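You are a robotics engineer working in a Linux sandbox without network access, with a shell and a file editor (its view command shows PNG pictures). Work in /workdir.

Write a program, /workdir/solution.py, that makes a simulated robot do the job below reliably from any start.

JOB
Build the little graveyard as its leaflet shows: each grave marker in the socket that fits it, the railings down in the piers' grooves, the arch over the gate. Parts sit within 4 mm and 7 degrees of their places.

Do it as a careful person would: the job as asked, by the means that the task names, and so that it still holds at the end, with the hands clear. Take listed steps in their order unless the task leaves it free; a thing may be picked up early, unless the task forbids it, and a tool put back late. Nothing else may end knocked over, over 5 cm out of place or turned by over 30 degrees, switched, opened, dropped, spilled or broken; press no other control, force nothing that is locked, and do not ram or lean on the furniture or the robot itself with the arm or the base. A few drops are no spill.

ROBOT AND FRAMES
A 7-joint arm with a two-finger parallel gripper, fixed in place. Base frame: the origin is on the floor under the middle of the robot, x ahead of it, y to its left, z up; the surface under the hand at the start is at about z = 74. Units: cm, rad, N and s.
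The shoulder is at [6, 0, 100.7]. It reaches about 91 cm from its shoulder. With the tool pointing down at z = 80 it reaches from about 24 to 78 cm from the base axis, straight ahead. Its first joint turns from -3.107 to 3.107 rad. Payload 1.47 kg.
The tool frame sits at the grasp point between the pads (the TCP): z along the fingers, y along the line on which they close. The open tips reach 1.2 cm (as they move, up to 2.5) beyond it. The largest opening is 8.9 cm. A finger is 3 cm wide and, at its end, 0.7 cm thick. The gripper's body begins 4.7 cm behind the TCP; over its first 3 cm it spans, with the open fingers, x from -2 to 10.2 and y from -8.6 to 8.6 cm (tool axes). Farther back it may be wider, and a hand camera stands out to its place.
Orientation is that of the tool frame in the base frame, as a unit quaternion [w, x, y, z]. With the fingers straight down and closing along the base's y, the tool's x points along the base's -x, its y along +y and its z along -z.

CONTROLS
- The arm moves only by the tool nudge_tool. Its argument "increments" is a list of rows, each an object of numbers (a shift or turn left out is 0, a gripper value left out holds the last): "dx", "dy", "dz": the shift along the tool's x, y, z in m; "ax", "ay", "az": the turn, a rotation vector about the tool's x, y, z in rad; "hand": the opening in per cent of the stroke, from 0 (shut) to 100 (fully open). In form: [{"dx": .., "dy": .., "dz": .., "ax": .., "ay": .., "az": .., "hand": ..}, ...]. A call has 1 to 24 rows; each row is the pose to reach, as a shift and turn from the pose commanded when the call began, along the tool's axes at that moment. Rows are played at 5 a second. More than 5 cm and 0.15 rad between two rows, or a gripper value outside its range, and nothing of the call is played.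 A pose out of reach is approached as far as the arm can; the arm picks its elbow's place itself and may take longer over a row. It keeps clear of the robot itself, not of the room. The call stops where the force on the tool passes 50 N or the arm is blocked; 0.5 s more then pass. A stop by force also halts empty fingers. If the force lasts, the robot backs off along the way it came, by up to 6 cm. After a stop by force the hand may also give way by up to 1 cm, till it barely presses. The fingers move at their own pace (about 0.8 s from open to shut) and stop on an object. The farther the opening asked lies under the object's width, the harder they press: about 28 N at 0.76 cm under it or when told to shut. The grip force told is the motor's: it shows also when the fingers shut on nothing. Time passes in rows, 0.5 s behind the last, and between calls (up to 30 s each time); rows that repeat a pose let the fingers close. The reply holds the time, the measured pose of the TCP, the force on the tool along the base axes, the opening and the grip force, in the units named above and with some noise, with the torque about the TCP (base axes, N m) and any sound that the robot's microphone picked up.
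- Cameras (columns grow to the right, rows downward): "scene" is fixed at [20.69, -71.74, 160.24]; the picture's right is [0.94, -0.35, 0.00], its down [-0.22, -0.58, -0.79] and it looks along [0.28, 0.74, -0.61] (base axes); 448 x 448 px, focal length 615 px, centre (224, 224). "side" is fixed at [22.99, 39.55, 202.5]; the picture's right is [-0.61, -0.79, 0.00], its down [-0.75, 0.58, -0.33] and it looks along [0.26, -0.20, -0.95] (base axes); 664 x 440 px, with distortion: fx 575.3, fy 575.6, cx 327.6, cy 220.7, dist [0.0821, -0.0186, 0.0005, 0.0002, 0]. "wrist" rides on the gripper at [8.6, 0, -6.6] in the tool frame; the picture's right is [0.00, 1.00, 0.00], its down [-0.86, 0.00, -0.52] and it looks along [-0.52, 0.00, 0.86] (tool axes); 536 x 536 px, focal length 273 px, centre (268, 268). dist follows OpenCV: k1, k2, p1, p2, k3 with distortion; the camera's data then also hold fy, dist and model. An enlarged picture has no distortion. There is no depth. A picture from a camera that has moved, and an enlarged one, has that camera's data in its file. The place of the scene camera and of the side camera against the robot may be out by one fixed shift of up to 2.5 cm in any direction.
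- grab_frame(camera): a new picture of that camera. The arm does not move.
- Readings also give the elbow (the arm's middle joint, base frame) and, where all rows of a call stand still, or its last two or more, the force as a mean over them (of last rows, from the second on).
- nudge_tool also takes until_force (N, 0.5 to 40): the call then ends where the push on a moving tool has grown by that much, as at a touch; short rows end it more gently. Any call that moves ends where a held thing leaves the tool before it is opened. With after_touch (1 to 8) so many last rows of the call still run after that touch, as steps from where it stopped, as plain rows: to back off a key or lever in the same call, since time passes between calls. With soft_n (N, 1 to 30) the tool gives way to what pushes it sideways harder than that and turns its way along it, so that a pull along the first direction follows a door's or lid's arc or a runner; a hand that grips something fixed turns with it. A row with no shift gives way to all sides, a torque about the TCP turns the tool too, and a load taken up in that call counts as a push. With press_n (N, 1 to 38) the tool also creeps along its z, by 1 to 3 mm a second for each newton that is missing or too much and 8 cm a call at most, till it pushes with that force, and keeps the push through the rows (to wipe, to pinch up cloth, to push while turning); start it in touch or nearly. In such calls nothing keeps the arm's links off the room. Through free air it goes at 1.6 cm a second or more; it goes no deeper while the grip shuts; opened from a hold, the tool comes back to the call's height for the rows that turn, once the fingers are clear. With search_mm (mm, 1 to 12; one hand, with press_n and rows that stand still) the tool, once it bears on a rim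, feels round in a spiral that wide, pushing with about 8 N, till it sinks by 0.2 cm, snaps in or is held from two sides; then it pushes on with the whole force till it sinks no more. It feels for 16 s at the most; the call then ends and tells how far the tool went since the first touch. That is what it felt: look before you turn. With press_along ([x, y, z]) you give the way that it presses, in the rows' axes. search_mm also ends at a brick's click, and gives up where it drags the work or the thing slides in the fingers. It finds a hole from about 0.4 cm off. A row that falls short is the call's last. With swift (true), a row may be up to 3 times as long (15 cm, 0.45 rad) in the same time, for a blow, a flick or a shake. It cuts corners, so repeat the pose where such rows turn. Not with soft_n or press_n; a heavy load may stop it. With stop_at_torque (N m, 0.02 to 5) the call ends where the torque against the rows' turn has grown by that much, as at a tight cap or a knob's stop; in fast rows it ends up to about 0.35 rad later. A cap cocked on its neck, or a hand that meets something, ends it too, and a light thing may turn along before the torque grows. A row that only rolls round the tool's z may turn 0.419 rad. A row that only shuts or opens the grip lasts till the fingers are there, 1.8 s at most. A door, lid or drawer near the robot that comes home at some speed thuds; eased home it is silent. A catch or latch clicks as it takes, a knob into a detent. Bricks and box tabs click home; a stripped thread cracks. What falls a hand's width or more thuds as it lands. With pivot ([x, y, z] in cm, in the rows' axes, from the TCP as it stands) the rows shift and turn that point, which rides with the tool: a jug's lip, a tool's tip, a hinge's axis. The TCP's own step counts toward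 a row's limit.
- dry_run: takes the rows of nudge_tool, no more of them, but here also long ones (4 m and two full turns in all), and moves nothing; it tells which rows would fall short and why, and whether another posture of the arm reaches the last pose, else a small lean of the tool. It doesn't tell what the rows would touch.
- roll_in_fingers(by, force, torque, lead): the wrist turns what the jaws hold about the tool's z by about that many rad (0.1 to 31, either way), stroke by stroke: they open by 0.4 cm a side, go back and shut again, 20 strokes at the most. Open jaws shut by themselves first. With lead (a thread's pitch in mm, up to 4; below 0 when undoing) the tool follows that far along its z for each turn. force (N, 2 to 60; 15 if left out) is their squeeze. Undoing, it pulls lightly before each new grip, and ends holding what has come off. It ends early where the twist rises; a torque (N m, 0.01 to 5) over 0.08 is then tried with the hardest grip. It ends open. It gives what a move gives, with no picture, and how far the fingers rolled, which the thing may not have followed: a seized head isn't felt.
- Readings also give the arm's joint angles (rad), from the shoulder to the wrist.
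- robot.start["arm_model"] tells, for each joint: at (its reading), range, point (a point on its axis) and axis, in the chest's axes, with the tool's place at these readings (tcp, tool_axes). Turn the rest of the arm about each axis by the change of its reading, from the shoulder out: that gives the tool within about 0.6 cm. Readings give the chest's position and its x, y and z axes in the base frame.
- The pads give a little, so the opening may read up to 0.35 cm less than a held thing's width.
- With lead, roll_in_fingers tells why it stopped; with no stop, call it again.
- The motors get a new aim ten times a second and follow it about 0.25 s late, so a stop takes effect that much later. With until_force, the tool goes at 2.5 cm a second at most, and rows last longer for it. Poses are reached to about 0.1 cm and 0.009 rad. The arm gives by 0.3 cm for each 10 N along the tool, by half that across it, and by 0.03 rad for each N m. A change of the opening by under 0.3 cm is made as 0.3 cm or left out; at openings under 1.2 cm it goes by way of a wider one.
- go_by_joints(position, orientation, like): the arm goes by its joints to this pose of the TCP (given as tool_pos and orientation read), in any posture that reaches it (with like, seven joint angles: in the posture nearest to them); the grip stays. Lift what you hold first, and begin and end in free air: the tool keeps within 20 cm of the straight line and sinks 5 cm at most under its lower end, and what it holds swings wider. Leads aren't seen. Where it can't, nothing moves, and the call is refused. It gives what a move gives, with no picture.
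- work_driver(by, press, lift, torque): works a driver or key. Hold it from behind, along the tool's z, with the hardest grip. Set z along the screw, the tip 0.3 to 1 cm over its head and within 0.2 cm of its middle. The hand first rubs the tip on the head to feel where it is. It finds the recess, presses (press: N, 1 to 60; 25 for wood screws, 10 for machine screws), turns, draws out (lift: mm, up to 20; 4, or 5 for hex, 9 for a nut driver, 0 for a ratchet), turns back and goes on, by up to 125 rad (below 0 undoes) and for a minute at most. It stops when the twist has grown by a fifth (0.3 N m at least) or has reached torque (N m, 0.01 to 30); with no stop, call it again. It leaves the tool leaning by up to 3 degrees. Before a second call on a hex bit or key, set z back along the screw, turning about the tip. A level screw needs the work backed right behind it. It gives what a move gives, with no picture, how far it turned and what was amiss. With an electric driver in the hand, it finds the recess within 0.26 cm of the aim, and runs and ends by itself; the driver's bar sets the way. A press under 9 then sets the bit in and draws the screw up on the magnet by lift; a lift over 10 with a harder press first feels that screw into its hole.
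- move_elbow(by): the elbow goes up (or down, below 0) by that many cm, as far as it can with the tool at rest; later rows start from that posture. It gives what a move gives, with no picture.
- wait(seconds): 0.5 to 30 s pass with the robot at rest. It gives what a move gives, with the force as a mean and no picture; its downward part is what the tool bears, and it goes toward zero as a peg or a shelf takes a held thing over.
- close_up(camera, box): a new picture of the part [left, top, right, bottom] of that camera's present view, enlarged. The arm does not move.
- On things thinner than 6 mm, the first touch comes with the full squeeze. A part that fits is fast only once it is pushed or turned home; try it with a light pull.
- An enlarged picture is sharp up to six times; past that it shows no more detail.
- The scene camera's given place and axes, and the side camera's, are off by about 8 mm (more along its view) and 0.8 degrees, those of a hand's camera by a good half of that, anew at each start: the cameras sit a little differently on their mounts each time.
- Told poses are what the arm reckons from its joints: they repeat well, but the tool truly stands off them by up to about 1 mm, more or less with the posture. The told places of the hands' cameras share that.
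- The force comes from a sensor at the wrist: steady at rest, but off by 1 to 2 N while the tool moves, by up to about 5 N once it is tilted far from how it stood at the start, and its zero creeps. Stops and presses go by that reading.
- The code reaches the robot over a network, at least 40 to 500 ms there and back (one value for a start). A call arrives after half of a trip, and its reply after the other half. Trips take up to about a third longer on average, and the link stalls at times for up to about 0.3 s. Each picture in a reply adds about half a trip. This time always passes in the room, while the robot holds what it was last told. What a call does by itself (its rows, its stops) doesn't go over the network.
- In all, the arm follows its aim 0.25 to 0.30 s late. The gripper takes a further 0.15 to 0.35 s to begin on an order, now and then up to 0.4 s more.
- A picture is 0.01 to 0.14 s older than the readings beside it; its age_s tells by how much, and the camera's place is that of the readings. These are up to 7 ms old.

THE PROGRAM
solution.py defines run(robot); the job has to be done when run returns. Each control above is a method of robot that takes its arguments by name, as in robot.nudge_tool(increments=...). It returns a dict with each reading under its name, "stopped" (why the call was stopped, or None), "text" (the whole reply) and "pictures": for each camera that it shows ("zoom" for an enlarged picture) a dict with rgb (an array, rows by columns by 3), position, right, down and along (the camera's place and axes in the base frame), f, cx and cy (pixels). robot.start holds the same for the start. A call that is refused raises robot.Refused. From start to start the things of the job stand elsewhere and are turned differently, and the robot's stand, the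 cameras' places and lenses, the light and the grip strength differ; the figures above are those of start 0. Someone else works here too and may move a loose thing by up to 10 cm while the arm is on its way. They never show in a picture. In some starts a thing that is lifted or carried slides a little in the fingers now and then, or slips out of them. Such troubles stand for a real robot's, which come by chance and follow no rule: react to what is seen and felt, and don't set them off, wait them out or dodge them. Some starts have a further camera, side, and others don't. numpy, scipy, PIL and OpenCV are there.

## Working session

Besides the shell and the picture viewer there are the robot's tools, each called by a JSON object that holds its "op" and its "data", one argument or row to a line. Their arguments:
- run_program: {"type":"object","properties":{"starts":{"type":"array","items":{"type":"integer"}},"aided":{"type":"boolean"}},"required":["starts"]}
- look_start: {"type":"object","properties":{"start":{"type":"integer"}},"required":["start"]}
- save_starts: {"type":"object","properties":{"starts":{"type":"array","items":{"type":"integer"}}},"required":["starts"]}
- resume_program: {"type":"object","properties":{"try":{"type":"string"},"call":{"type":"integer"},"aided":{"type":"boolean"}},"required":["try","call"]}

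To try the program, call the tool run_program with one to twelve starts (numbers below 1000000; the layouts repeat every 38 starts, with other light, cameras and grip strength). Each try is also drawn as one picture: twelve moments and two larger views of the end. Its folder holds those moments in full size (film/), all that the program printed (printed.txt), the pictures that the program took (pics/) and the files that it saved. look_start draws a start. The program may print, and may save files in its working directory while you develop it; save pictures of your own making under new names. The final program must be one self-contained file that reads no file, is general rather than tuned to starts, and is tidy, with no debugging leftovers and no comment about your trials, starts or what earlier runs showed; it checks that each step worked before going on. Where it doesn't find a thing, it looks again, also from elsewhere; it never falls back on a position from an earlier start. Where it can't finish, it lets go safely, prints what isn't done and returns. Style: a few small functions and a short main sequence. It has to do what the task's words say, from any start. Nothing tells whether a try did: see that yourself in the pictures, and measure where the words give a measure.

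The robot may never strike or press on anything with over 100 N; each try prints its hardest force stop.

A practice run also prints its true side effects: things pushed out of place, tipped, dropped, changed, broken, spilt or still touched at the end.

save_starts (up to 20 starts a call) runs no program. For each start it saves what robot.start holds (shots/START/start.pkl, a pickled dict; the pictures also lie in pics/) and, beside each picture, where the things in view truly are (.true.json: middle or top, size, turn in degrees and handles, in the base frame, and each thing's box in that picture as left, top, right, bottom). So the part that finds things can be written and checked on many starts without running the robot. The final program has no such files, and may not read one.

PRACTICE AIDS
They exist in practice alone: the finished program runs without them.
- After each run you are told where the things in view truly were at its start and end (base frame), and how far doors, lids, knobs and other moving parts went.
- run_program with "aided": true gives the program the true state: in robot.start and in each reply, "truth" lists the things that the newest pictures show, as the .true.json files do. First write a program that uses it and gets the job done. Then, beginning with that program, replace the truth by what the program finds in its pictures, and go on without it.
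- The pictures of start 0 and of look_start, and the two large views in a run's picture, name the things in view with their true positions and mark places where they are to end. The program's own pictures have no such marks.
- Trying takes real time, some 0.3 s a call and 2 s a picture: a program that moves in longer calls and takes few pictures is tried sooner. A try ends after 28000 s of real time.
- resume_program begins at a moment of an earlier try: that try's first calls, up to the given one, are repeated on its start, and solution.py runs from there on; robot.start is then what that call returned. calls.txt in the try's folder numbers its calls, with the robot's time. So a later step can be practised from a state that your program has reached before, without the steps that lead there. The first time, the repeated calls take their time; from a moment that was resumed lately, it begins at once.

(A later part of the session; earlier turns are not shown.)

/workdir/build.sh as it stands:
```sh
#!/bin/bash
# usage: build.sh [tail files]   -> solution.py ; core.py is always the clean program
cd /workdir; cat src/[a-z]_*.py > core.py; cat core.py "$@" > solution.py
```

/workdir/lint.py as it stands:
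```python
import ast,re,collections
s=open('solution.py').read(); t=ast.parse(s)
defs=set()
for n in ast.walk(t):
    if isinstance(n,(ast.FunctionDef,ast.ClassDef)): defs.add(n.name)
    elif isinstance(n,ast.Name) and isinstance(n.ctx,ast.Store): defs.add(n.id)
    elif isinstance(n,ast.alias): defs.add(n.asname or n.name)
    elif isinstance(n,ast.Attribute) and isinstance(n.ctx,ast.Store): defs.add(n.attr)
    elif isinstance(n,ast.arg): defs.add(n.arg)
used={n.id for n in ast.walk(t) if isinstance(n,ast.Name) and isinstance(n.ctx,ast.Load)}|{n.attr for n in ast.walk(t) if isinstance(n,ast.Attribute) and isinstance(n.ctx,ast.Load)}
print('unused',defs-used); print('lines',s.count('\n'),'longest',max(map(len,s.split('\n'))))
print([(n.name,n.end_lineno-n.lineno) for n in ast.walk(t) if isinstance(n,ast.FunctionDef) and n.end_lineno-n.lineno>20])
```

```bash
cd /workdir && cat src/b_kit.py src/d_picture.py
```

```text
# ---------------------------------------------------------------- the kit
# A part's origin lies where it rests once it is built in, with x along its broad side.
# The ground's origin is the middle of its top, with x along the fence and y toward the graves.

PEG, HOLDER = 1.6, 1.2
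BOARD_TOP, TABLE_TOP = -2.2, -3.1
FENCE_Y, GRAVE_Y = -5.2, 4.2
MAT_Y, MAT_XS = -18, (0, -10, 10, -20, 20)
SIDES = (-1, 1)


def peg(outline, length=PEG):
    tip = outline - 0.14 * unit(outline - outline.mean(0))
    return stack((tip, -length), (outline, 0.1 - length), (outline, 0))


def cross_shape():
    return Shape([peg(rect(1.5, 1.1)), block(2.2, 1.6, 0, 0.8, bevel=0.2),
                  block(1.2, 1.0, 0.7, 6.6), block(4.0, 0.9, 4.08, 5.1)])


def obelisk_shape():
    plinth = [(1.5, 0), (1.5, 1.15), (1.3, 1.3)]
    shaft = [(1.12, 1.2), (0.8, 7.0), (0.05, 8.2)]
    return Shape([peg(polygon(0.9, 6))]
                 + [stack(*[(polygon(r, 6), z) for r, z in part]) for part in (plinth, shaft)])


def headstone_shape():
    return Shape([peg(rect(2.6, 0.9)), block(3.6, 1.2, 0, 3.4), slab(polygon(1.8, 24, 0, 3.4)[:13], 1.15)])


def pier_shape(height, top):
    cheeks = [block(2.0, 0.71, 0, height, 0, side * 0.645, bevel=0.12) for side in SIDES]
    return Shape([peg(rect(1.2, 1.2)), block(0.95, 0.8, 0, height - 0.03), top, *cheeks])


def ball(radius, z):
    angles = np.linspace(-1.3, 1.3, 6)
    return stack(*[(polygon(radius * np.cos(a), 10), z + radius * np.sin(a)) for a in angles])


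def fence_solids(width, height, bars):
    solids = [block(width - 0.6, 0.46, z, z + 0.33) for z in (0.26, height - 1.54)]
    for x in (0.3 - width / 2, width / 2 - 0.3):
        post, end = rect(0.6, 0.5, x), rect(0.4, 0.3, x)
        solids += [stack((end, 0), (post, 0.1), (post, height - 0.1), (end, height))]
    for x in np.linspace(0.3 - width / 2, width / 2 - 0.3, bars + 2)[1:-1]:
        head, tip = rect(0.5, 0.46, x), rect(0.12, 0.1, x)
        solids += [block(0.25, 0.44, 0.4, height - 0.55, x),
                   stack((head, height - 0.6), (head, height + 0.11), (tip, height + 0.31))]
    return solids


def gate_shape():
    pegs = [peg(polygon(0.26, 12, side * 2.05), 1.2) for side in SIDES]
    return Shape(fence_solids(4.7, 6.2, 3) + pegs)


def arch_shape():
    rings = [polygon(radius, 18)[:10] * (1, 0.85) + (0, 1.3) for radius in (2.8, 4.4)]
    stones = [slab(np.vstack([ring[i:i + 2] for ring in rings]), 1.4) for i in range(9)]
    feet = [block(2.0, 2.0, 0, 1.3, side * 3.6, bevel=0.12) for side in SIDES]
    wing = np.array([(0, 4.9), (0.7, 5.05), (1.35, 5.33), (1.55, 5.78), (1.3, 6.27), (0.8, 6.38), (0, 5.6)])
    bat = [slab(wing * (side, 1), 0.37) for side in SIDES] + [block(0.5, 0.36, 5.2, 6.05)]
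    return Shape(stones + feet + bat)


def ring_grip(angle):
    """The grip from within and without on that stone of the arch."""
    way = unit(np.array([0.85 * np.cos(angle), 0, np.sin(angle)]))
    return way, 1.9, np.array([4.33 * np.cos(angle), 0, 1.3 + 3.68 * np.sin(angle)]) - 0.95 * way


def ground_shape():
    sockets = [rect(1.25, 1.25, side * x, FENCE_Y) for x in (3.6, 11.2) for side in SIDES]
    sockets += [polygon(0.28, 8, side * 2.05, FENCE_Y) for side in SIDES]
    sockets += [rect(2.65, 0.95, -7.8, GRAVE_Y), polygon(0.93, 6, 0, GRAVE_Y),
                rect(1.55, 1.15, 7.8, GRAVE_Y)]
    mounds = [rect(2.6, 4.2, side * 7.8, 0.4) for side in SIDES]
    return Shape([block(26, 16, BOARD_TOP, 0)], sockets + mounds, step=0.3)


@dataclass(eq=False)
class Kind:
    name: str
    shape: Shape
    colour: list    # the ranges of its tints in light and in shade, counted from those of the grass
    symmetry: int   # so many turns about z look the same
    places: list    # where it is built in: x, y, z on the ground
    holders: list   # where the board has a holder for it: x, y, yaw
    entries: list   # the heights above its place at which it meets a guide
    grips: list     # the fingers' closing direction, the width there, and the point x, y, z
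    rough: int = 0  # so many of the last grips are only good for setting the part down

    @property
    def foot(self):
        return -self.shape.corners[:, 2].min()

    @cached_property
    def turns(self):
        return pose(turn=np.outer(np.arange(self.symmetry) * 2 * np.pi / self.symmetry, UP))


BROWN = [[(0.53, 0.7), (0.24, 0.6), (-0.5, 0.35)], [(0.25, 0.7), (0.24, 0.8), (-1.4, -0.3)]]
BLACK = [[(0.55, 0.7), (-0.32, -0.17), (-0.6, 0.05)], [(0.3, 0.75), (-0.32, 0.4), (-2.5, -0.5)]]
BLUE = [[(0.4, 0.85), (-1.0, -0.35), (-1.5, 0.6)]]
GREY = [[(0.38, 0.7), (-0.28, 0.13), (-1.5, 1.0)]]
GOLD = [[(-0.9, 0.25), (0.6, 2.2), (-1.0, 1.2)]]
LENGTHWISE, ACROSS, ENDWISE = np.eye(3)
RIDGES, FLATS = polygon(1, 12)[0:6:2], polygon(1, 12)[1:6:2]
PEG_GRIPS = [(way, 1.2, (0, 0, -1.0)) for way in (ACROSS, LENGTHWISE)]
SLOTS = [(-21.5, 13.5, 0), (-9.5, 13.5, 0)]

CROSS = Kind("cross", cross_shape(), BROWN, 2, [(7.8, GRAVE_Y, 0)], [(22.5, -4.5, 0)], [PEG],
             [(ACROSS, 1.0, (0, 0, 4.7)), (LENGTHWISE, 4.0, (0, 0, 4.6)), (LENGTHWISE, 1.2, (0, 0, 2.6)),
              (ENDWISE, 8.2, (0, 0, 2.5))])
OBELISK = Kind("obelisk", obelisk_shape(), BLUE, 6, [(0, GRAVE_Y, 0)], [(-19.5, 4.5, np.pi / 6)], [PEG],
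               [((*way, 0), width, (0, 0, z))
                for ways, width, z in ((FLATS, 1.7, 5.0), (FLATS, 2.6, 0.6), (RIDGES, 1.95, 5.0),
                                       (FLATS, 1.9, 3.2), (FLATS, 1.55, 6.8), (FLATS, 1.56, -1.0))
                for way in ways], rough=6)
HEADSTONE = Kind("headstone", headstone_shape(), GREY, 2, [(-7.8, GRAVE_Y, 0)], [(27.5, 4.0, np.pi / 2)], [PEG],
                 [(ACROSS, 1.2, (0, 0, 3.4)), (LENGTHWISE, 3.6, (0, 0, 2.8)), (ENDWISE, 6.8, (0, 0, 1.8))])
TALL_PIER = Kind("tall pier", pier_shape(8.5, block(0.8, 0.8, 8.4, 9.3, bevel=0.15)), GREY, 2,
                 [(side * 3.6, FENCE_Y, 0) for side in SIDES], [(-28.5, 5, np.pi / 2), (18.5, 4.5, 0)], [PEG],
                 [(way, 2.0, (0, 0, z)) for z in (6.8, 4.2, 1.6) for way in (ACROSS, LENGTHWISE)] + PEG_GRIPS, rough=2)
SHORT_PIER = Kind("short pier", pier_shape(5.8, ball(0.48, 6.2)), GREY, 2,
                  [(side * 11.2, FENCE_Y, 0) for side in SIDES], [(-28, -4, np.pi / 2), (-20.5, -4.5, 0)], [PEG],
                  [(way, 2.0, (0, 0, z)) for z in (4.3, 1.8) for way in (ACROSS, LENGTHWISE)] + PEG_GRIPS, rough=2)
RAILING = Kind("railing", Shape(fence_solids(6.5, 5.0, 5)), BLACK, 2,
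               [(side * 7.4, FENCE_Y, 0) for side in SIDES], SLOTS, [8.5, 5.8],
               [(ACROSS, 0.5, (x, 0, 3.9)) for x in (0, -0.6, 0.6, -2.2, 2.2)]
               + [(LENGTHWISE, 6.5, (0, 0, z)) for z in (3.8, 2.6, 1.2)]
               + [(ENDWISE, 5.05, (x, 0, 2.79)) for x in (0, -1.2, 1.2)], rough=3)
GATE = Kind("gate", gate_shape(), GOLD, 2, [(0, FENCE_Y, 0)], [*SLOTS, (1.5, 13.5, 0)], [8.5, 1.2],
            [(ACROSS, 0.5, (0, 0, 4.9))] + [(LENGTHWISE, 4.7, (0, 0, z)) for z in (4.8, 3.0, 1.2)]
            + [(ENDWISE, 6.25, (0, 0, 3.39))], rough=1)
ARCH = Kind("arch", arch_shape(), GREY, 2, [(0, FENCE_Y, 8.5)], [], [0.8],
            [(ACROSS, 1.4, (x, 0, z)) for x, z in ((0, 4.4), (-1.4, 4.2), (1.4, 4.2), (-3.1, 2.8), (3.1, 2.8))]
            + [(LENGTHWISE, 2.0, (side * 3.6, 0, 0.7)) for side in SIDES]
            + [ring_grip(angle) for angle in np.radians([30, 150, 50, 130, 90])], rough=5)
MARKERS = (CROSS, OBELISK, HEADSTONE)
THIN, STOUT = (RAILING, GATE), (OBELISK, HEADSTONE, TALL_PIER, SHORT_PIER)
STEPS = [MARKERS, (TALL_PIER,), (SHORT_PIER,), (RAILING,), (GATE,), (ARCH,)]
KINDS = [kind for step in STEPS for kind in step]


def board_shape():
    holders = {}
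    for kind in KINDS:
        foot = kind.shape.corners[kind.shape.corners[:, 2] < 0.5 - kind.foot]
        for x, y, yaw in kind.holders:
            width, depth, _ = np.ptp(apply(upright(0, 0, 0, yaw), foot), axis=0) + 1.1
            holders.setdefault((x, y), block(width, depth, BOARD_TOP, BOARD_TOP + HOLDER, x, y))
    stops = [block(width, depth, BOARD_TOP, BOARD_TOP + 0.8, i * (13.6 - width / 2), j * (8.6 - depth / 2))
             for width, depth in ((2.5, 0.5), (0.5, 2.5)) for i, j in product(SIDES, SIDES)]
    return Shape([block(66, 30, TABLE_TOP, BOARD_TOP, 0, 6), *holders.values(), *stops], step=0.3)


GROUND = ground_shape()
BOARD = board_shape()
TABLE = Shape([block(200, 90, TABLE_TOP - 3, TABLE_TOP)], step=50)
LEAFLET = Shape([stack((rect(42, 19.5, 0, 33), TABLE_TOP), (rect(42, 5, 0, 40.3), 23.7))], step=0.5)


@dataclass(eq=False)
class Part(Thing):
    kind: Kind

    @property
    def toppled(self):
        return self.pose[2, 2] < 0.95

    def sits_at(self, place, within=0.25):
        """Tells whether the part has that pose, or one that looks the same."""
        off = inv(place @ self.kind.turns) @ self.pose
        turn = norm(off[:, :3, :3] - np.eye(3), axis=(1, 2)).min() / np.sqrt(2)
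        return norm(off[0, :3, 3]) < within and turn < within / 3


@dataclass
class Scene:
    ground: Thing
    grass: np.ndarray   # its tints
    parts: list
    misses: list        # the tool's poses at grasps that failed

    def fixed(self):
        return [Thing(shape, self.ground.pose) for shape in (GROUND, BOARD, TABLE, LEAFLET)]

    def things(self, without=None):
        return self.fixed() + [part for part in self.parts if part is not without]

    def without(self, parts):
        return replace(self, parts=[part for part in self.parts if part not in parts])

    def at(self, x, y, z, yaw=0.0):
        return self.ground.pose @ upright(x, y, z, yaw)

    def places(self, kind):
        return [self.at(*place) for place in kind.places]

    def holders(self, kind):
        return [self.at(x, y, BOARD_TOP + kind.foot, yaw) for x, y, yaw in kind.holders]

    def on_mat(self, kind, postures):
        """The poses in which a part rests on the mat in front of the board."""
        return [self.at(x, MAT_Y, TABLE_TOP - Thing(kind.shape, posture).bottom) @ posture
                for x in MAT_XS for posture in postures]

    def free(self, places):
        return [place for place in places if not any(part.sits_at(place) for part in self.parts)]

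    def lacks(self, kind):
        return len(kind.places) > sum(part.kind is kind for part in self.parts)

    def built(self, part):
        return any(map(part.sits_at, self.places(part.kind)))

    def loose(self):
        return [part for part in self.parts if not self.built(part)]

    def astray(self, part):
        """Tells whether a loose part is within the graveyard, or lies anywhere but on the mat."""
        x, y, _ = apply(inv(self.ground.pose), part.centre)
        return (abs(x) < 13 and FENCE_Y - 1 < y < 8) or (part.toppled and y > -9)

    def holds(self, part):
        """Tells whether the part stands in a holder or a socket."""
        return any(part.sits_at(place, 0.8) for place in self.places(part.kind) + self.holders(part.kind))


# ---------------------------------------------------------------- pictures

def camera_pose(data):
    axes = Rotation.from_matrix(np.c_[data["right"], data["down"], data["along"]])
    return pose(data["position"], axes.as_rotvec())


def sample(image, pixels, how=cv2.INTER_LINEAR):
    """The image's values at rows by columns of pixel positions."""
    return cv2.remap(image, pixels.astype(np.float32), None, how)


def tints(rgb):
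    """Purple against green, red against blue, and the brightness, all as logarithms."""
    red, green, blue = np.log(np.moveaxis(rgb, -1, 0) + 6)
    return np.stack([red + blue - 2 * green, red - blue, green], -1)


class Picture:
    """A picture of the wrist camera, taken where the arm now stands."""

    def __init__(self, data, arm):
        self.arm, self.tool, self.focal = arm, arm.pose, data["f"]
        self.middle = np.array([data["cx"], data["cy"]]) - 0.5
        self.hand = hand_at(self.tool, arm.opening)
        rgb = cv2.GaussianBlur(data["rgb"].astype(np.float32), (0, 0), 0.8)
        light = (cv2.GaussianBlur(rgb, (0, 0), 5) + 10) ** 0.6
        dx, dy = [cv2.Sobel(rgb, -1, i, 1 - i) / light for i in (1, 0)]
        self.slopes = np.dstack([(dx * dx - dy * dy).sum(2), 2 * (dx * dy).sum(2)])
        self.grain = np.sqrt(np.median(norm(self.slopes, axis=2)))
        self.tints, self.blurred = tints(rgb).astype(np.float16), {}

    @property
    def pose(self):
        return self.tool @ self.arm.mount

    def project(self, points):
        local = apply(inv(self.pose), points)
        return local[..., :2] / np.maximum(local[..., 2:], 1e-3) * self.focal + self.middle

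    def rays(self, pixels):
        return np.c_[(pixels - self.middle) / self.focal, np.ones(len(pixels))] @ self.pose[:3, :3].T

    def shows(self, points, others=()):
        """Tells which points lie in the picture and are hidden neither by the hand nor by others."""
        pixels = self.project(points)
        shown = ((pixels > 4) & (pixels < np.array(self.tints.shape[1::-1]) - 5)).all(1)
        for thing in () if others is None else (self.hand, *others):
            shown[shown] = ~thing.hides(self.pose[:3, 3], points[shown])
        return shown

    def outline(self, thing, others=()):
        """The thing's edge points that show here, and the edges' directions in the picture."""
        shape = thing.shape
        shown = shape.outline(apply(inv(thing.pose), self.pose[:3, 3]))
        points, ahead = [apply(thing.pose, (shape.points + k * shape.along)[shown]) for k in (0, 0.01)]
        shown = self.shows(points, [other for other in others if other is not thing])
        return points[shown], unit(self.project(ahead[shown]) - self.project(points[shown]))

    def edges(self, blur):
        """The edges' directions, of one strength and blurred by so many pixels."""
        if blur not in self.blurred:
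            edges = self.slopes / (norm(self.slopes, axis=2, keepdims=True) + (4 * self.grain) ** 2)
            self.blurred = {blur: cv2.GaussianBlur(edges.astype(np.float32), (0, 0), blur)}
        return self.blurred[blur]

    def match(self, thing, others, reach):
        """Looks for an edge within reach of each point of the thing's outline.

        Returns the points, the normals of the planes through the camera and the edges found,
        how clear those edges are and how much they count, and the size of a pixel at each point.
        """
        points, tangents = self.outline(thing, others)
        if not len(points):
            return points, points, *np.zeros((3, 0))
        pixel = (points - self.pose[:3, 3]) @ self.pose[:3, 2] / self.focal
        span = max(2.0, reach / pixel.mean())
        steps = np.arange(-int(span) - 1, int(span) + 1.1, 0.5)
        pixels, normals = self.project(points), tangents[:, ::-1] * (1, -1)
        slopes = sample(self.slopes, pixels[:, None] + steps[:, None] * normals[:, None], cv2.INTER_CUBIC)
        strength = np.sqrt(np.maximum((slopes * doubled(normals)[:, None]).sum(2), 0))
        before, middle, after = strength[:, :-2], strength[:, 1:-1], strength[:, 2:]
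        merit = np.sqrt(middle) * np.exp(-(steps[1:-1] / span) ** 2) * (middle >= np.maximum(before, after))
        best = np.arange(len(points)), merit.argmax(1)
        bend = np.minimum(before + after - 2 * middle, -1e-9)[best]
        offset = steps[1:-1][best[1]] + np.clip((before - after)[best] / bend / 4, -0.5, 0.5)
        found = pixels + offset[:, None] * normals
        clear = np.clip(middle[best] * (merit[best] > 0) / self.grain / 2 - 0.75, 0, 1)
        return points, unit(np.cross(self.rays(found), self.rays(found + tangents))), clear, rarity(tangents), pixel


def doubled(normals):
    """Directions at twice their angle, so that an edge and its reverse are the same."""
    x, y = normals[..., 0], normals[..., 1]
    return np.stack([x * x - y * y, 2 * x * y], -1)


def rarity(tangents):
    """Weights that give the few edges across a thing about as much say as the many along it."""
    bins = np.round(np.arctan2(*tangents.T) * 4 / np.pi).astype(int) % 4
    weights = 1 / (15 + np.bincount(bins)[bins])
    return weights / weights.mean()


def lever_rows(frame, points, planes):
    """How the points' distances from their planes change as frame shifts and turns."""
    return np.c_[planes, np.cross(points - frame[:3, 3], planes)] @ np.kron(np.eye(2), frame[:3, :3])


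def fit(things, pictures, others, frame, spread, reach):
    """Moves the things as one till their edges lie on those within reach in the pictures.

    spread tells how far they may shift along and turn about the axes of frame.
    Returns the share of their outline that was found.
    """
    relative = [inv(frame) @ thing.pose for thing in things]
    stiffness, change = np.diag(1 / np.square(spread)), np.zeros(6)
    for span in np.geomspace(reach, 0.05, 7):
        found = []
        for picture, thing in product(pictures, things):
            points, planes, clear, weights, pixel = picture.match(thing, others, span)
            misses = ((points - picture.pose[:3, 3]) * planes).sum(1)
            found.append((lever_rows(frame, points, planes), misses, clear * weights, pixel))
        rows, misses, clear, pixel = map(np.concatenate, zip(*found))
        noise, step = np.maximum(span / 3, 0.6 * pixel), np.zeros(6)
        for _ in range(4):
            weighted = rows.T * clear / (noise ** 2 + (misses + rows @ step) ** 2) / 4
            step = -np.linalg.solve(weighted @ rows + stiffness, weighted @ misses + stiffness @ change)
        change += step
        for thing, place in zip(things, relative):
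            thing.pose = frame @ pose(change[:3], change[3:]) @ place
    return (clear * (abs(misses + rows @ step) < np.maximum(0.04, pixel))).sum() / max(len(clear), 40)


def scan(thing, pictures, others, frame, moves, blur):
    """Gives the thing that one of the moves (poses in frame) which best lays its outline on edges."""
    moves = frame @ moves @ inv(frame)
    scores, count = np.zeros(len(moves)), 0
    for picture in pictures:
        points, tangents = picture.outline(thing, others)
        if len(points) < 10:
            continue
        every = 1 + len(points) // 120
        points, tangents = points[::every], tangents[::every]
        edges = picture.edges(max(1, round(2 * blur * picture.focal / norm(thing.centre - picture.pose[:3, 3]))) / 2)
        met = in_chunks(lambda some: sample(edges, picture.project(apply(some, points))), moves)
        scores -= np.tensordot(met, doubled(tangents) * rarity(tangents)[:, None])
        count += len(points)
    thing.pose = moves[scores.argmax()] @ thing.pose
    return scores.max() / max(count, 60)


def lay(thing, pictures, others, frame, searches, spread, blur):
    """Fits the thing after each search, a set of moves; a later one has to show clearly better.

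    Returns the share of the thing's outline that was found.
    """
    best, start = -1.0, thing.pose
    for moves in searches:
        guess = replace(thing, pose=start)
        scan(guess, pictures, others, frame, moves, blur)
        share = fit([guess], pictures, others, frame, spread, 2 * blur + 0.03)
        if share > best + 0.06:
            best, thing.pose = share, guess.pose
    return best


def grid(**spans):
    """All poses made of the given shifts x, y, z and turns a, b, c, each as a limit and a step."""
    axes = [np.arange(-round(spans[k][0] / spans[k][1]), round(spans[k][0] / spans[k][1]) + 1) * spans[k][1]
            if k in spans else [0.0] for k in "xyzabc"]
    moves = np.array(list(product(*axes)))
    return pose(moves[:, :3], moves[:, 3:])


def jitter(shape, size, count):
    """Random poses in a shape's frame that move it by about size; the first leaves it be."""
    moves = RANDOM.normal(0, size, (count, 6)) * (np.arange(count) > 0)[:, None]
    levers = np.sqrt(shape.extent @ shape.extent - shape.extent ** 2)
    return pose(shape.centre) @ pose(moves[:, :3], 1.3 * moves[:, 3:] / levers) @ pose(-shape.centre)
```

```bash
cd /workdir && ./build.sh && cmp core.py solution.py && python3 lint.py && grep -n "open(\|pickle\|truth\|print(" solution.py; md5sum solution.py; du -sh runs; df -h . | tail -1
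```

```text
unused {'_', '__init__', 'run'}
lines 1358 longest 123
[('fit', 22), ('best_plan', 25), ('match', 22)]
32:        print(trouble)
1185:            print("the ground is not where it was")
1344:        print("Not done: the graveyard's ground was not found, so nothing is built.")
1358:    print("Not done:", ", ".join(kind.name for kind in KINDS if scene.free(scene.places(kind))))
a9ebfcdd654c82e8f72edae7cdbe2322  solution.py
8.3G	runs
/dev/vda        252G   11G   71G  13% /
```

{"op": "run_program", "data": {
  "starts": [120,121,122,123,124,125,126]
}}

```text
start 120: the program ran to its end; ended at 790 s after 367 calls; force stops 0; side effects: none; picture: runs/028_start120/film.png
truly, at the start (base frame, cm): short corner pier middle [51.3, 37.5, 79.0], turned -90.0 degrees; tall gate pier middle [60.8, 45.5, 80.3], turned 0.0 degrees; tall gate pier middle [60.3, -1.5, 80.3], turned -90.0 degrees; short corner pier middle [51.8, 45.0, 79.0], turned 0.0 degrees; fence railing middle [69.3, 38.5, 77.4], turned -90.0 degrees; fence railing middle [69.3, 26.5, 77.4], turned -90.0 degrees; graveyard gate middle [69.3, 15.5, 78.6], turned -90.0 degrees; gate arch middle [68.0, -1.9, 78.0], turned -25.0 degrees; round headstone middle [72.1, -12.3, 78.3], turned 100.0 degrees; pointed obelisk middle [74.7, 27.5, 79.8], turned 35.0 degrees; grave cross middle [40.8, 4.5, 78.1], turned -51.0 degrees; graveyard ground middle [55.8, 17.0, 76.2], turned -90.0 degrees; little graveyard board middle [61.8, 17.0, 75.0], turned -90.0 degrees
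truly, at the end (base frame, cm): short corner pier middle [50.6, 5.9, 79.6], turned -90.0 degrees; tall gate pier middle [50.6, 20.7, 81.0], turned 90.0 degrees; tall gate pier middle [50.6, 13.5, 81.0], turned -90.0 degrees; short corner pier middle [50.6, 28.3, 79.6], turned 90.0 degrees; fence railing middle [50.6, 9.7, 79.6], turned -91.0 degrees; fence railing middle [50.7, 24.5, 79.6], turned -90.0 degrees; graveyard gate middle [50.6, 17.0, 79.6], turned -90.0 degrees; gate arch middle [50.6, 17.1, 88.7], turned 90.0 degrees; round headstone middle [60.0, 24.9, 78.9], turned -90.0 degrees; pointed obelisk middle [60.0, 17.1, 80.4], turned -30.0 degrees; grave cross middle [60.0, 9.3, 79.6], turned 90.0 degrees; tea towel middle [54.8, -30.3, 76.0], its own corners [[54.1, -43.5, 74.1], [60.7, -32.1, 74.2], [49.1, -19.8, 74.1], [52.0, -38.7, 75.9]], 23% lying open; graveyard ground middle [55.8, 17.0, 76.2], turned -90.0 degrees; little graveyard board middle [61.8, 17.0, 75.0], turned -90.0 degrees

start 121: the program ran to its end; ended at 786 s after 360 calls; force stops 0; side effects: none; picture: runs/028_start121/film.png
truly, at the start (base frame, cm): short corner pier middle [56.3, 2.5, 79.0], turned -90.0 degrees; tall gate pier middle [65.8, 10.5, 80.3], turned 0.0 degrees; tall gate pier middle [65.3, -36.5, 80.3], turned -90.0 degrees; short corner pier middle [56.8, 10.0, 79.0], turned 0.0 degrees; fence railing middle [74.3, 3.5, 77.4], turned -90.0 degrees; fence railing middle [74.3, -8.5, 77.4], turned -90.0 degrees; graveyard gate middle [74.3, -19.5, 78.6], turned -90.0 degrees; gate arch middle [72.8, -39.8, 78.0], turned -48.0 degrees; round headstone middle [67.5, -50.0, 78.3], turned -4.0 degrees; pointed obelisk middle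 [71.1, -0.3, 79.8], turned -2.0 degrees; grave cross middle [57.0, -47.7, 79.0], turned 60.0 degrees; graveyard ground middle [60.8, -18.0, 76.2], turned -90.0 degrees; little graveyard board middle [66.8, -18.0, 75.0], turned -90.0 degrees
truly, at the end (base frame, cm): short corner pier middle [55.6, -29.2, 79.6], turned -90.0 degrees; tall gate pier middle [55.7, -14.4, 81.0], turned -90.0 degrees; tall gate pier middle [55.7, -21.6, 81.0], turned -90.0 degrees; short corner pier middle [55.7, -6.8, 79.6], turned -90.0 degrees; fence railing middle [55.6, -10.6, 79.6], turned -90.0 degrees; fence railing middle [55.7, -25.3, 79.6], turned -90.0 degrees; graveyard gate middle [55.6, -18.0, 79.6], turned -90.0 degrees; gate arch middle [55.7, -18.0, 88.7], turned -90.0 degrees; round headstone middle [65.0, -10.2, 78.9], turned 89.0 degrees; pointed obelisk middle [65.0, -17.9, 80.4], turned -30.0 degrees; grave cross middle [65.1, -25.8, 79.6], turned 90.0 degrees; tea towel middle [59.8, -65.3, 76.0], its own corners [[59.2, -78.5, 74.1], [65.8, -67.1, 74.2], [54.1, -54.8, 74.1], [57.1, -73.7, 75.9]], 23% lying open; graveyard ground middle [60.8, -18.0, 76.2], turned -90.0 degrees; little graveyard board middle [66.8, -18.0, 75.0], turned -90.0 degrees

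start 122: the program ran to its end; ended at 744 s after 346 calls; force stops 0; side effects: none; picture: runs/028_start122/film.png
truly, at the start (base frame, cm): short corner pier middle [51.3, 17.5, 79.0], turned -90.0 degrees; tall gate pier middle [60.8, 25.5, 80.3], turned 0.0 degrees; tall gate pier middle [60.3, -21.5, 80.3], turned -90.0 degrees; short corner pier middle [51.8, 25.0, 79.0], turned 0.0 degrees; fence railing middle [69.3, 18.5, 77.4], turned -90.0 degrees; fence railing middle [69.3, 6.5, 77.4], turned -90.0 degrees; graveyard gate middle [69.3, -4.5, 78.6], turned -90.0 degrees; gate arch middle [65.4, -22.2, 78.0], turned -93.0 degrees; round headstone middle [63.1, -30.2, 78.3], turned 128.0 degrees; pointed obelisk middle [75.5, -13.4, 79.8], turned -61.0 degrees; grave cross middle [54.1, -21.8, 79.0], turned -9.0 degrees; graveyard ground middle [55.8, -3.0, 76.2], turned -90.0 degrees; little graveyard board middle [61.8, -3.0, 75.0], turned -90.0 degrees
truly, at the end (base frame, cm): short corner pier middle [50.6, -14.1, 79.6], turned -90.0 degrees; tall gate pier middle [50.6, 0.6, 81.0], turned -90.0 degrees; tall gate pier middle [50.6, -6.6, 81.0], turned -90.0 degrees; short corner pier middle [50.7, 8.2, 79.6], turned -90.0 degrees; fence railing middle [50.6, 4.4, 79.6], turned -91.0 degrees; fence railing middle [50.6, -10.4, 79.6], turned -90.0 degrees; graveyard gate middle [50.6, -3.0, 79.6], turned -90.0 degrees; gate arch middle [50.6, -2.9, 88.7], turned -90.0 degrees; round headstone middle [60.1, 4.8, 78.9], turned 90.0 degrees; pointed obelisk middle [60.0, -2.9, 80.4], turned -30.0 degrees; grave cross middle [60.0, -10.8, 79.6], turned -90.0 degrees; tea towel middle [54.8, -50.3, 76.0], its own corners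 [[54.2, -63.5, 74.1], [60.8, -52.1, 74.2], [49.1, -39.8, 74.1], [52.1, -58.7, 75.9]], 23% lying open; graveyard ground middle [55.8, -3.0, 76.2], turned -90.0 degrees; little graveyard board middle [61.8, -3.0, 75.0], turned -90.0 degrees

start 123: the program ran to its end; ended at 722 s after 337 calls; force stops 0; side effects: none; picture: runs/028_start123/film.png
truly, at the start (base frame, cm): short corner pier middle [51.3, 12.5, 79.0], turned -90.0 degrees; tall gate pier middle [60.8, 20.5, 80.3], turned 0.0 degrees; tall gate pier middle [60.3, -26.5, 80.3], turned -90.0 degrees; short corner pier middle [51.8, 20.0, 79.0], turned 0.0 degrees; fence railing middle [69.3, 13.5, 77.4], turned -90.0 degrees; fence railing middle [69.3, 1.5, 77.4], turned -90.0 degrees; graveyard gate middle [69.3, -9.5, 78.6], turned -90.0 degrees; gate arch middle [75.3, -11.1, 78.0], turned -75.0 degrees; round headstone middle [70.1, -37.3, 78.3], turned -20.0 degrees; pointed obelisk middle [60.9, 8.2, 79.8], turned -147.0 degrees; grave cross middle [47.6, -29.5, 79.0], turned -109.0 degrees; graveyard ground middle [55.8, -8.0, 76.2], turned -90.0 degrees
truly, at the end (base frame, cm): short corner pier middle [50.7, -19.2, 79.6], turned -90.0 degrees; tall gate pier middle [50.7, -4.4, 81.0], turned -90.0 degrees; tall gate pier middle [50.7, -11.6, 81.0], turned -90.0 degrees; short corner pier middle [50.7, 3.2, 79.6], turned -90.0 degrees; fence railing middle [50.7, -0.5, 79.6], turned -90.0 degrees; fence railing middle [50.7, -15.4, 79.6], turned -90.0 degrees; graveyard gate middle [50.7, -8.0, 79.6], turned -90.0 degrees; gate arch middle [50.7, -8.0, 88.7], turned -90.0 degrees; round headstone middle [60.1, -0.2, 78.9], turned 91.0 degrees;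 pointed obelisk middle [60.0, -8.0, 80.4], turned 150.0 degrees; grave cross middle [60.0, -15.8, 79.6], turned -90.0 degrees; tea towel middle [54.8, -55.3, 76.0], its own corners [[54.2, -68.5, 74.1], [60.8, -57.1, 74.2], [49.1, -44.8, 74.1], [52.1, -63.7, 75.9]], 23% lying open; graveyard ground middle [55.8, -8.0, 76.2], turned -90.0 degrees; little graveyard board middle [61.8, -8.0, 75.0], turned -90.0 degrees

start 124: the program ran to its end; ended at 1031 s after 465 calls; force stops 0; side effects: none; picture: runs/028_start124/film.png
truly, at the start (base frame, cm): short corner pier middle [56.3, 12.5, 79.0], turned -90.0 degrees; tall gate pier middle [65.8, 20.5, 80.3], turned 0.0 degrees; tall gate pier middle [65.3, -26.5, 80.3], turned -90.0 degrees; short corner pier middle [56.8, 20.0, 79.0], turned 0.0 degrees; fence railing middle [74.3, 13.5, 77.4], turned -90.0 degrees; fence railing middle [74.3, 1.5, 77.4], turned -90.0 degrees; graveyard gate middle [74.3, -9.5, 78.6], turned -90.0 degrees; gate arch middle [76.1, -17.8, 78.0], turned -31.0 degrees; round headstone middle [62.9, -32.3, 78.3], turned -120.0 degrees; pointed obelisk middle [79.7, 1.4, 79.8], turned 100.0 degrees; grave cross middle [47.2, -11.2, 78.1], turned -141.0 degrees; graveyard ground middle [60.8, -8.0, 76.2], turned -90.0 degrees
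truly, at the end (base frame, cm): short corner pier middle [55.6, -19.2, 79.6], turned -90.0 degrees; tall gate pier middle [55.6, -4.4, 81.0], turned -90.0 degrees; tall gate pier middle [55.6, -11.6, 81.0], turned -90.0 degrees; short corner pier middle [55.6, 3.2, 79.6], turned -90.0 degrees; fence railing middle [55.6, -0.6, 79.6], turned -90.0 degrees; fence railing middle [55.6, -15.4, 79.6], turned -90.0 degrees; graveyard gate middle [55.7, -8.0, 79.6], turned -90.0 degrees; gate arch middle [55.6, -8.0, 88.7], turned 90.0 degrees; round headstone middle [65.0, -0.2, 78.9], turned 90.0 degrees; pointed obelisk middle [65.0, -8.0, 80.4], turned 30.0 degrees; grave cross middle [65.0, -15.8, 79.6], turned -90.0 degrees; tea towel middle [59.8, -55.3, 76.0], its own corners [[59.2, -68.5, 74.1], [65.8, -57.1, 74.2], [54.1, -44.8, 74.1], [57.1, -63.7, 75.9]], 23% lying open; graveyard ground middle [60.8, -8.0, 76.2], turned -90.0 degrees; little graveyard board middle [66.8, -8.0, 75.0], turned -90.0 degrees
a move was stopped: stopped in row 10: the held thing left the tool; the commanded pose is now the measured one
a move was stopped: stopped in row 8: the held thing left the tool; the commanded pose is now the measured one

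start 125: the program ran to its end; ended at 960 s after 436 calls; force stops 0; side effects: none; picture: runs/028_start125/film.png
truly, at the start (base frame, cm): short corner pier middle [51.3, 17.5, 79.0], turned -90.0 degrees; tall gate pier middle [60.8, 25.5, 80.3], turned 0.0 degrees; tall gate pier middle [60.3, -21.5, 80.3], turned -90.0 degrees; short corner pier middle [51.8, 25.0, 79.0], turned 0.0 degrees; fence railing middle [69.3, 18.5, 77.4], turned -90.0 degrees; fence railing middle [69.3, 6.5, 77.4], turned -90.0 degrees; graveyard gate middle [69.3, -4.5, 78.6], turned -90.0 degrees; gate arch middle [68.9, -20.6, 78.0], turned -161.0 degrees; round headstone middle [70.2, -32.3, 78.3], turned -135.0 degrees; pointed obelisk middle [73.7, 9.1, 79.8], turned 60.0 degrees; grave cross middle [48.0, -33.7, 79.0], turned -117.0 degrees
truly, at the end (base frame, cm): short corner pier middle [50.6, -14.2, 79.6], turned -89.0 degrees; tall gate pier middle [50.6, 0.6, 81.0], turned -90.0 degrees; tall gate pier middle [50.7, -6.6, 81.0], turned -90.0 degrees; short corner pier middle [50.7, 8.2, 79.6], turned -90.0 degrees; fence railing middle [50.6, 4.5, 79.6], turned -91.0 degrees; fence railing middle [50.6, -10.4, 79.6], turned -91.0 degrees; graveyard gate middle [50.6, -3.0, 79.6], turned -90.0 degrees; gate arch middle [50.6, -3.0, 88.7], turned 90.0 degrees; round headstone middle [60.0, 4.8, 78.9], turned -90.0 degrees; pointed obelisk middle [60.1, -3.0, 80.4], turned 90.0 degrees; grave cross middle [60.1, -10.8, 79.6], turned 90.0 degrees; tea towel middle [54.8, -50.3, 76.0], its own corners [[54.2, -63.5, 74.1], [60.8, -52.1, 74.2], [49.1, -39.8, 74.1], [52.1, -58.7, 75.9]], 23% lying open; graveyard ground middle [55.8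, -3.0, 76.2], turned -90.0 degrees; little graveyard board middle [61.8, -3.0, 75.0], turned -90.0 degrees

start 126: the program ran to its end; ended at 758 s after 353 calls; force stops 0; side effects: none; picture: runs/028_start126/film.png
truly, at the start (base frame, cm): short corner pier middle [51.3, 27.5, 79.0], turned -90.0 degrees; tall gate pier middle [60.8, 35.5, 80.3], turned 0.0 degrees; tall gate pier middle [60.3, -11.5, 80.3], turned -90.0 degrees; short corner pier middle [51.8, 35.0, 79.0], turned 0.0 degrees; fence railing middle [69.3, 28.5, 77.4], turned -90.0 degrees; fence railing middle [69.3, 16.5, 77.4], turned -90.0 degrees; graveyard gate middle [69.3, 5.5, 78.6], turned -90.0 degrees; gate arch middle [71.5, -2.7, 78.0], turned -37.0 degrees; round headstone middle [70.3, -17.1, 78.3], turned 54.0 degrees; pointed obelisk middle [62.9, 24.8, 79.8], turned 32.0 degrees; grave cross middle [38.7, 12.6, 78.1], turned -2.0 degrees; graveyard ground middle [55.8, 7.0, 76.2], turned -90.0 degrees
truly, at the end (base frame, cm): short corner pier middle [50.6, -4.2, 79.6], turned -90.0 degrees; tall gate pier middle [50.6, 10.7, 81.0], turned -90.0 degrees; tall gate pier middle [50.6, 3.4, 81.0], turned -90.0 degrees; short corner pier middle [50.6, 18.2, 79.6], turned -90.0 degrees; fence railing middle [50.7, 14.5, 79.6], turned -90.0 degrees; fence railing middle [50.6, -0.4, 79.6], turned -90.0 degrees; graveyard gate middle [50.6, 7.0, 79.6], turned -90.0 degrees; gate arch middle [50.7, 7.1, 88.7], turned 90.0 degrees; round headstone middle [60.0, 14.9, 78.9], turned 90.0 degrees; pointed obelisk middle [60.0, 7.1, 80.4], turned 90.0 degrees; grave cross middle [60.0, -0.7, 79.6], turned 90.0 degrees; tea towel middle [54.8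, -40.3, 76.0], its own corners [[54.1, -53.5, 74.1], [60.7, -42.1, 74.2], [49.1, -29.8, 74.1], [52.1, -48.7, 75.9]], 23% lying open; graveyard ground middle [55.8, 7.0, 76.2], turned -90.0 degrees; little graveyard board middle [61.8, 7.0, 75.0], turned -90.0 degrees
```

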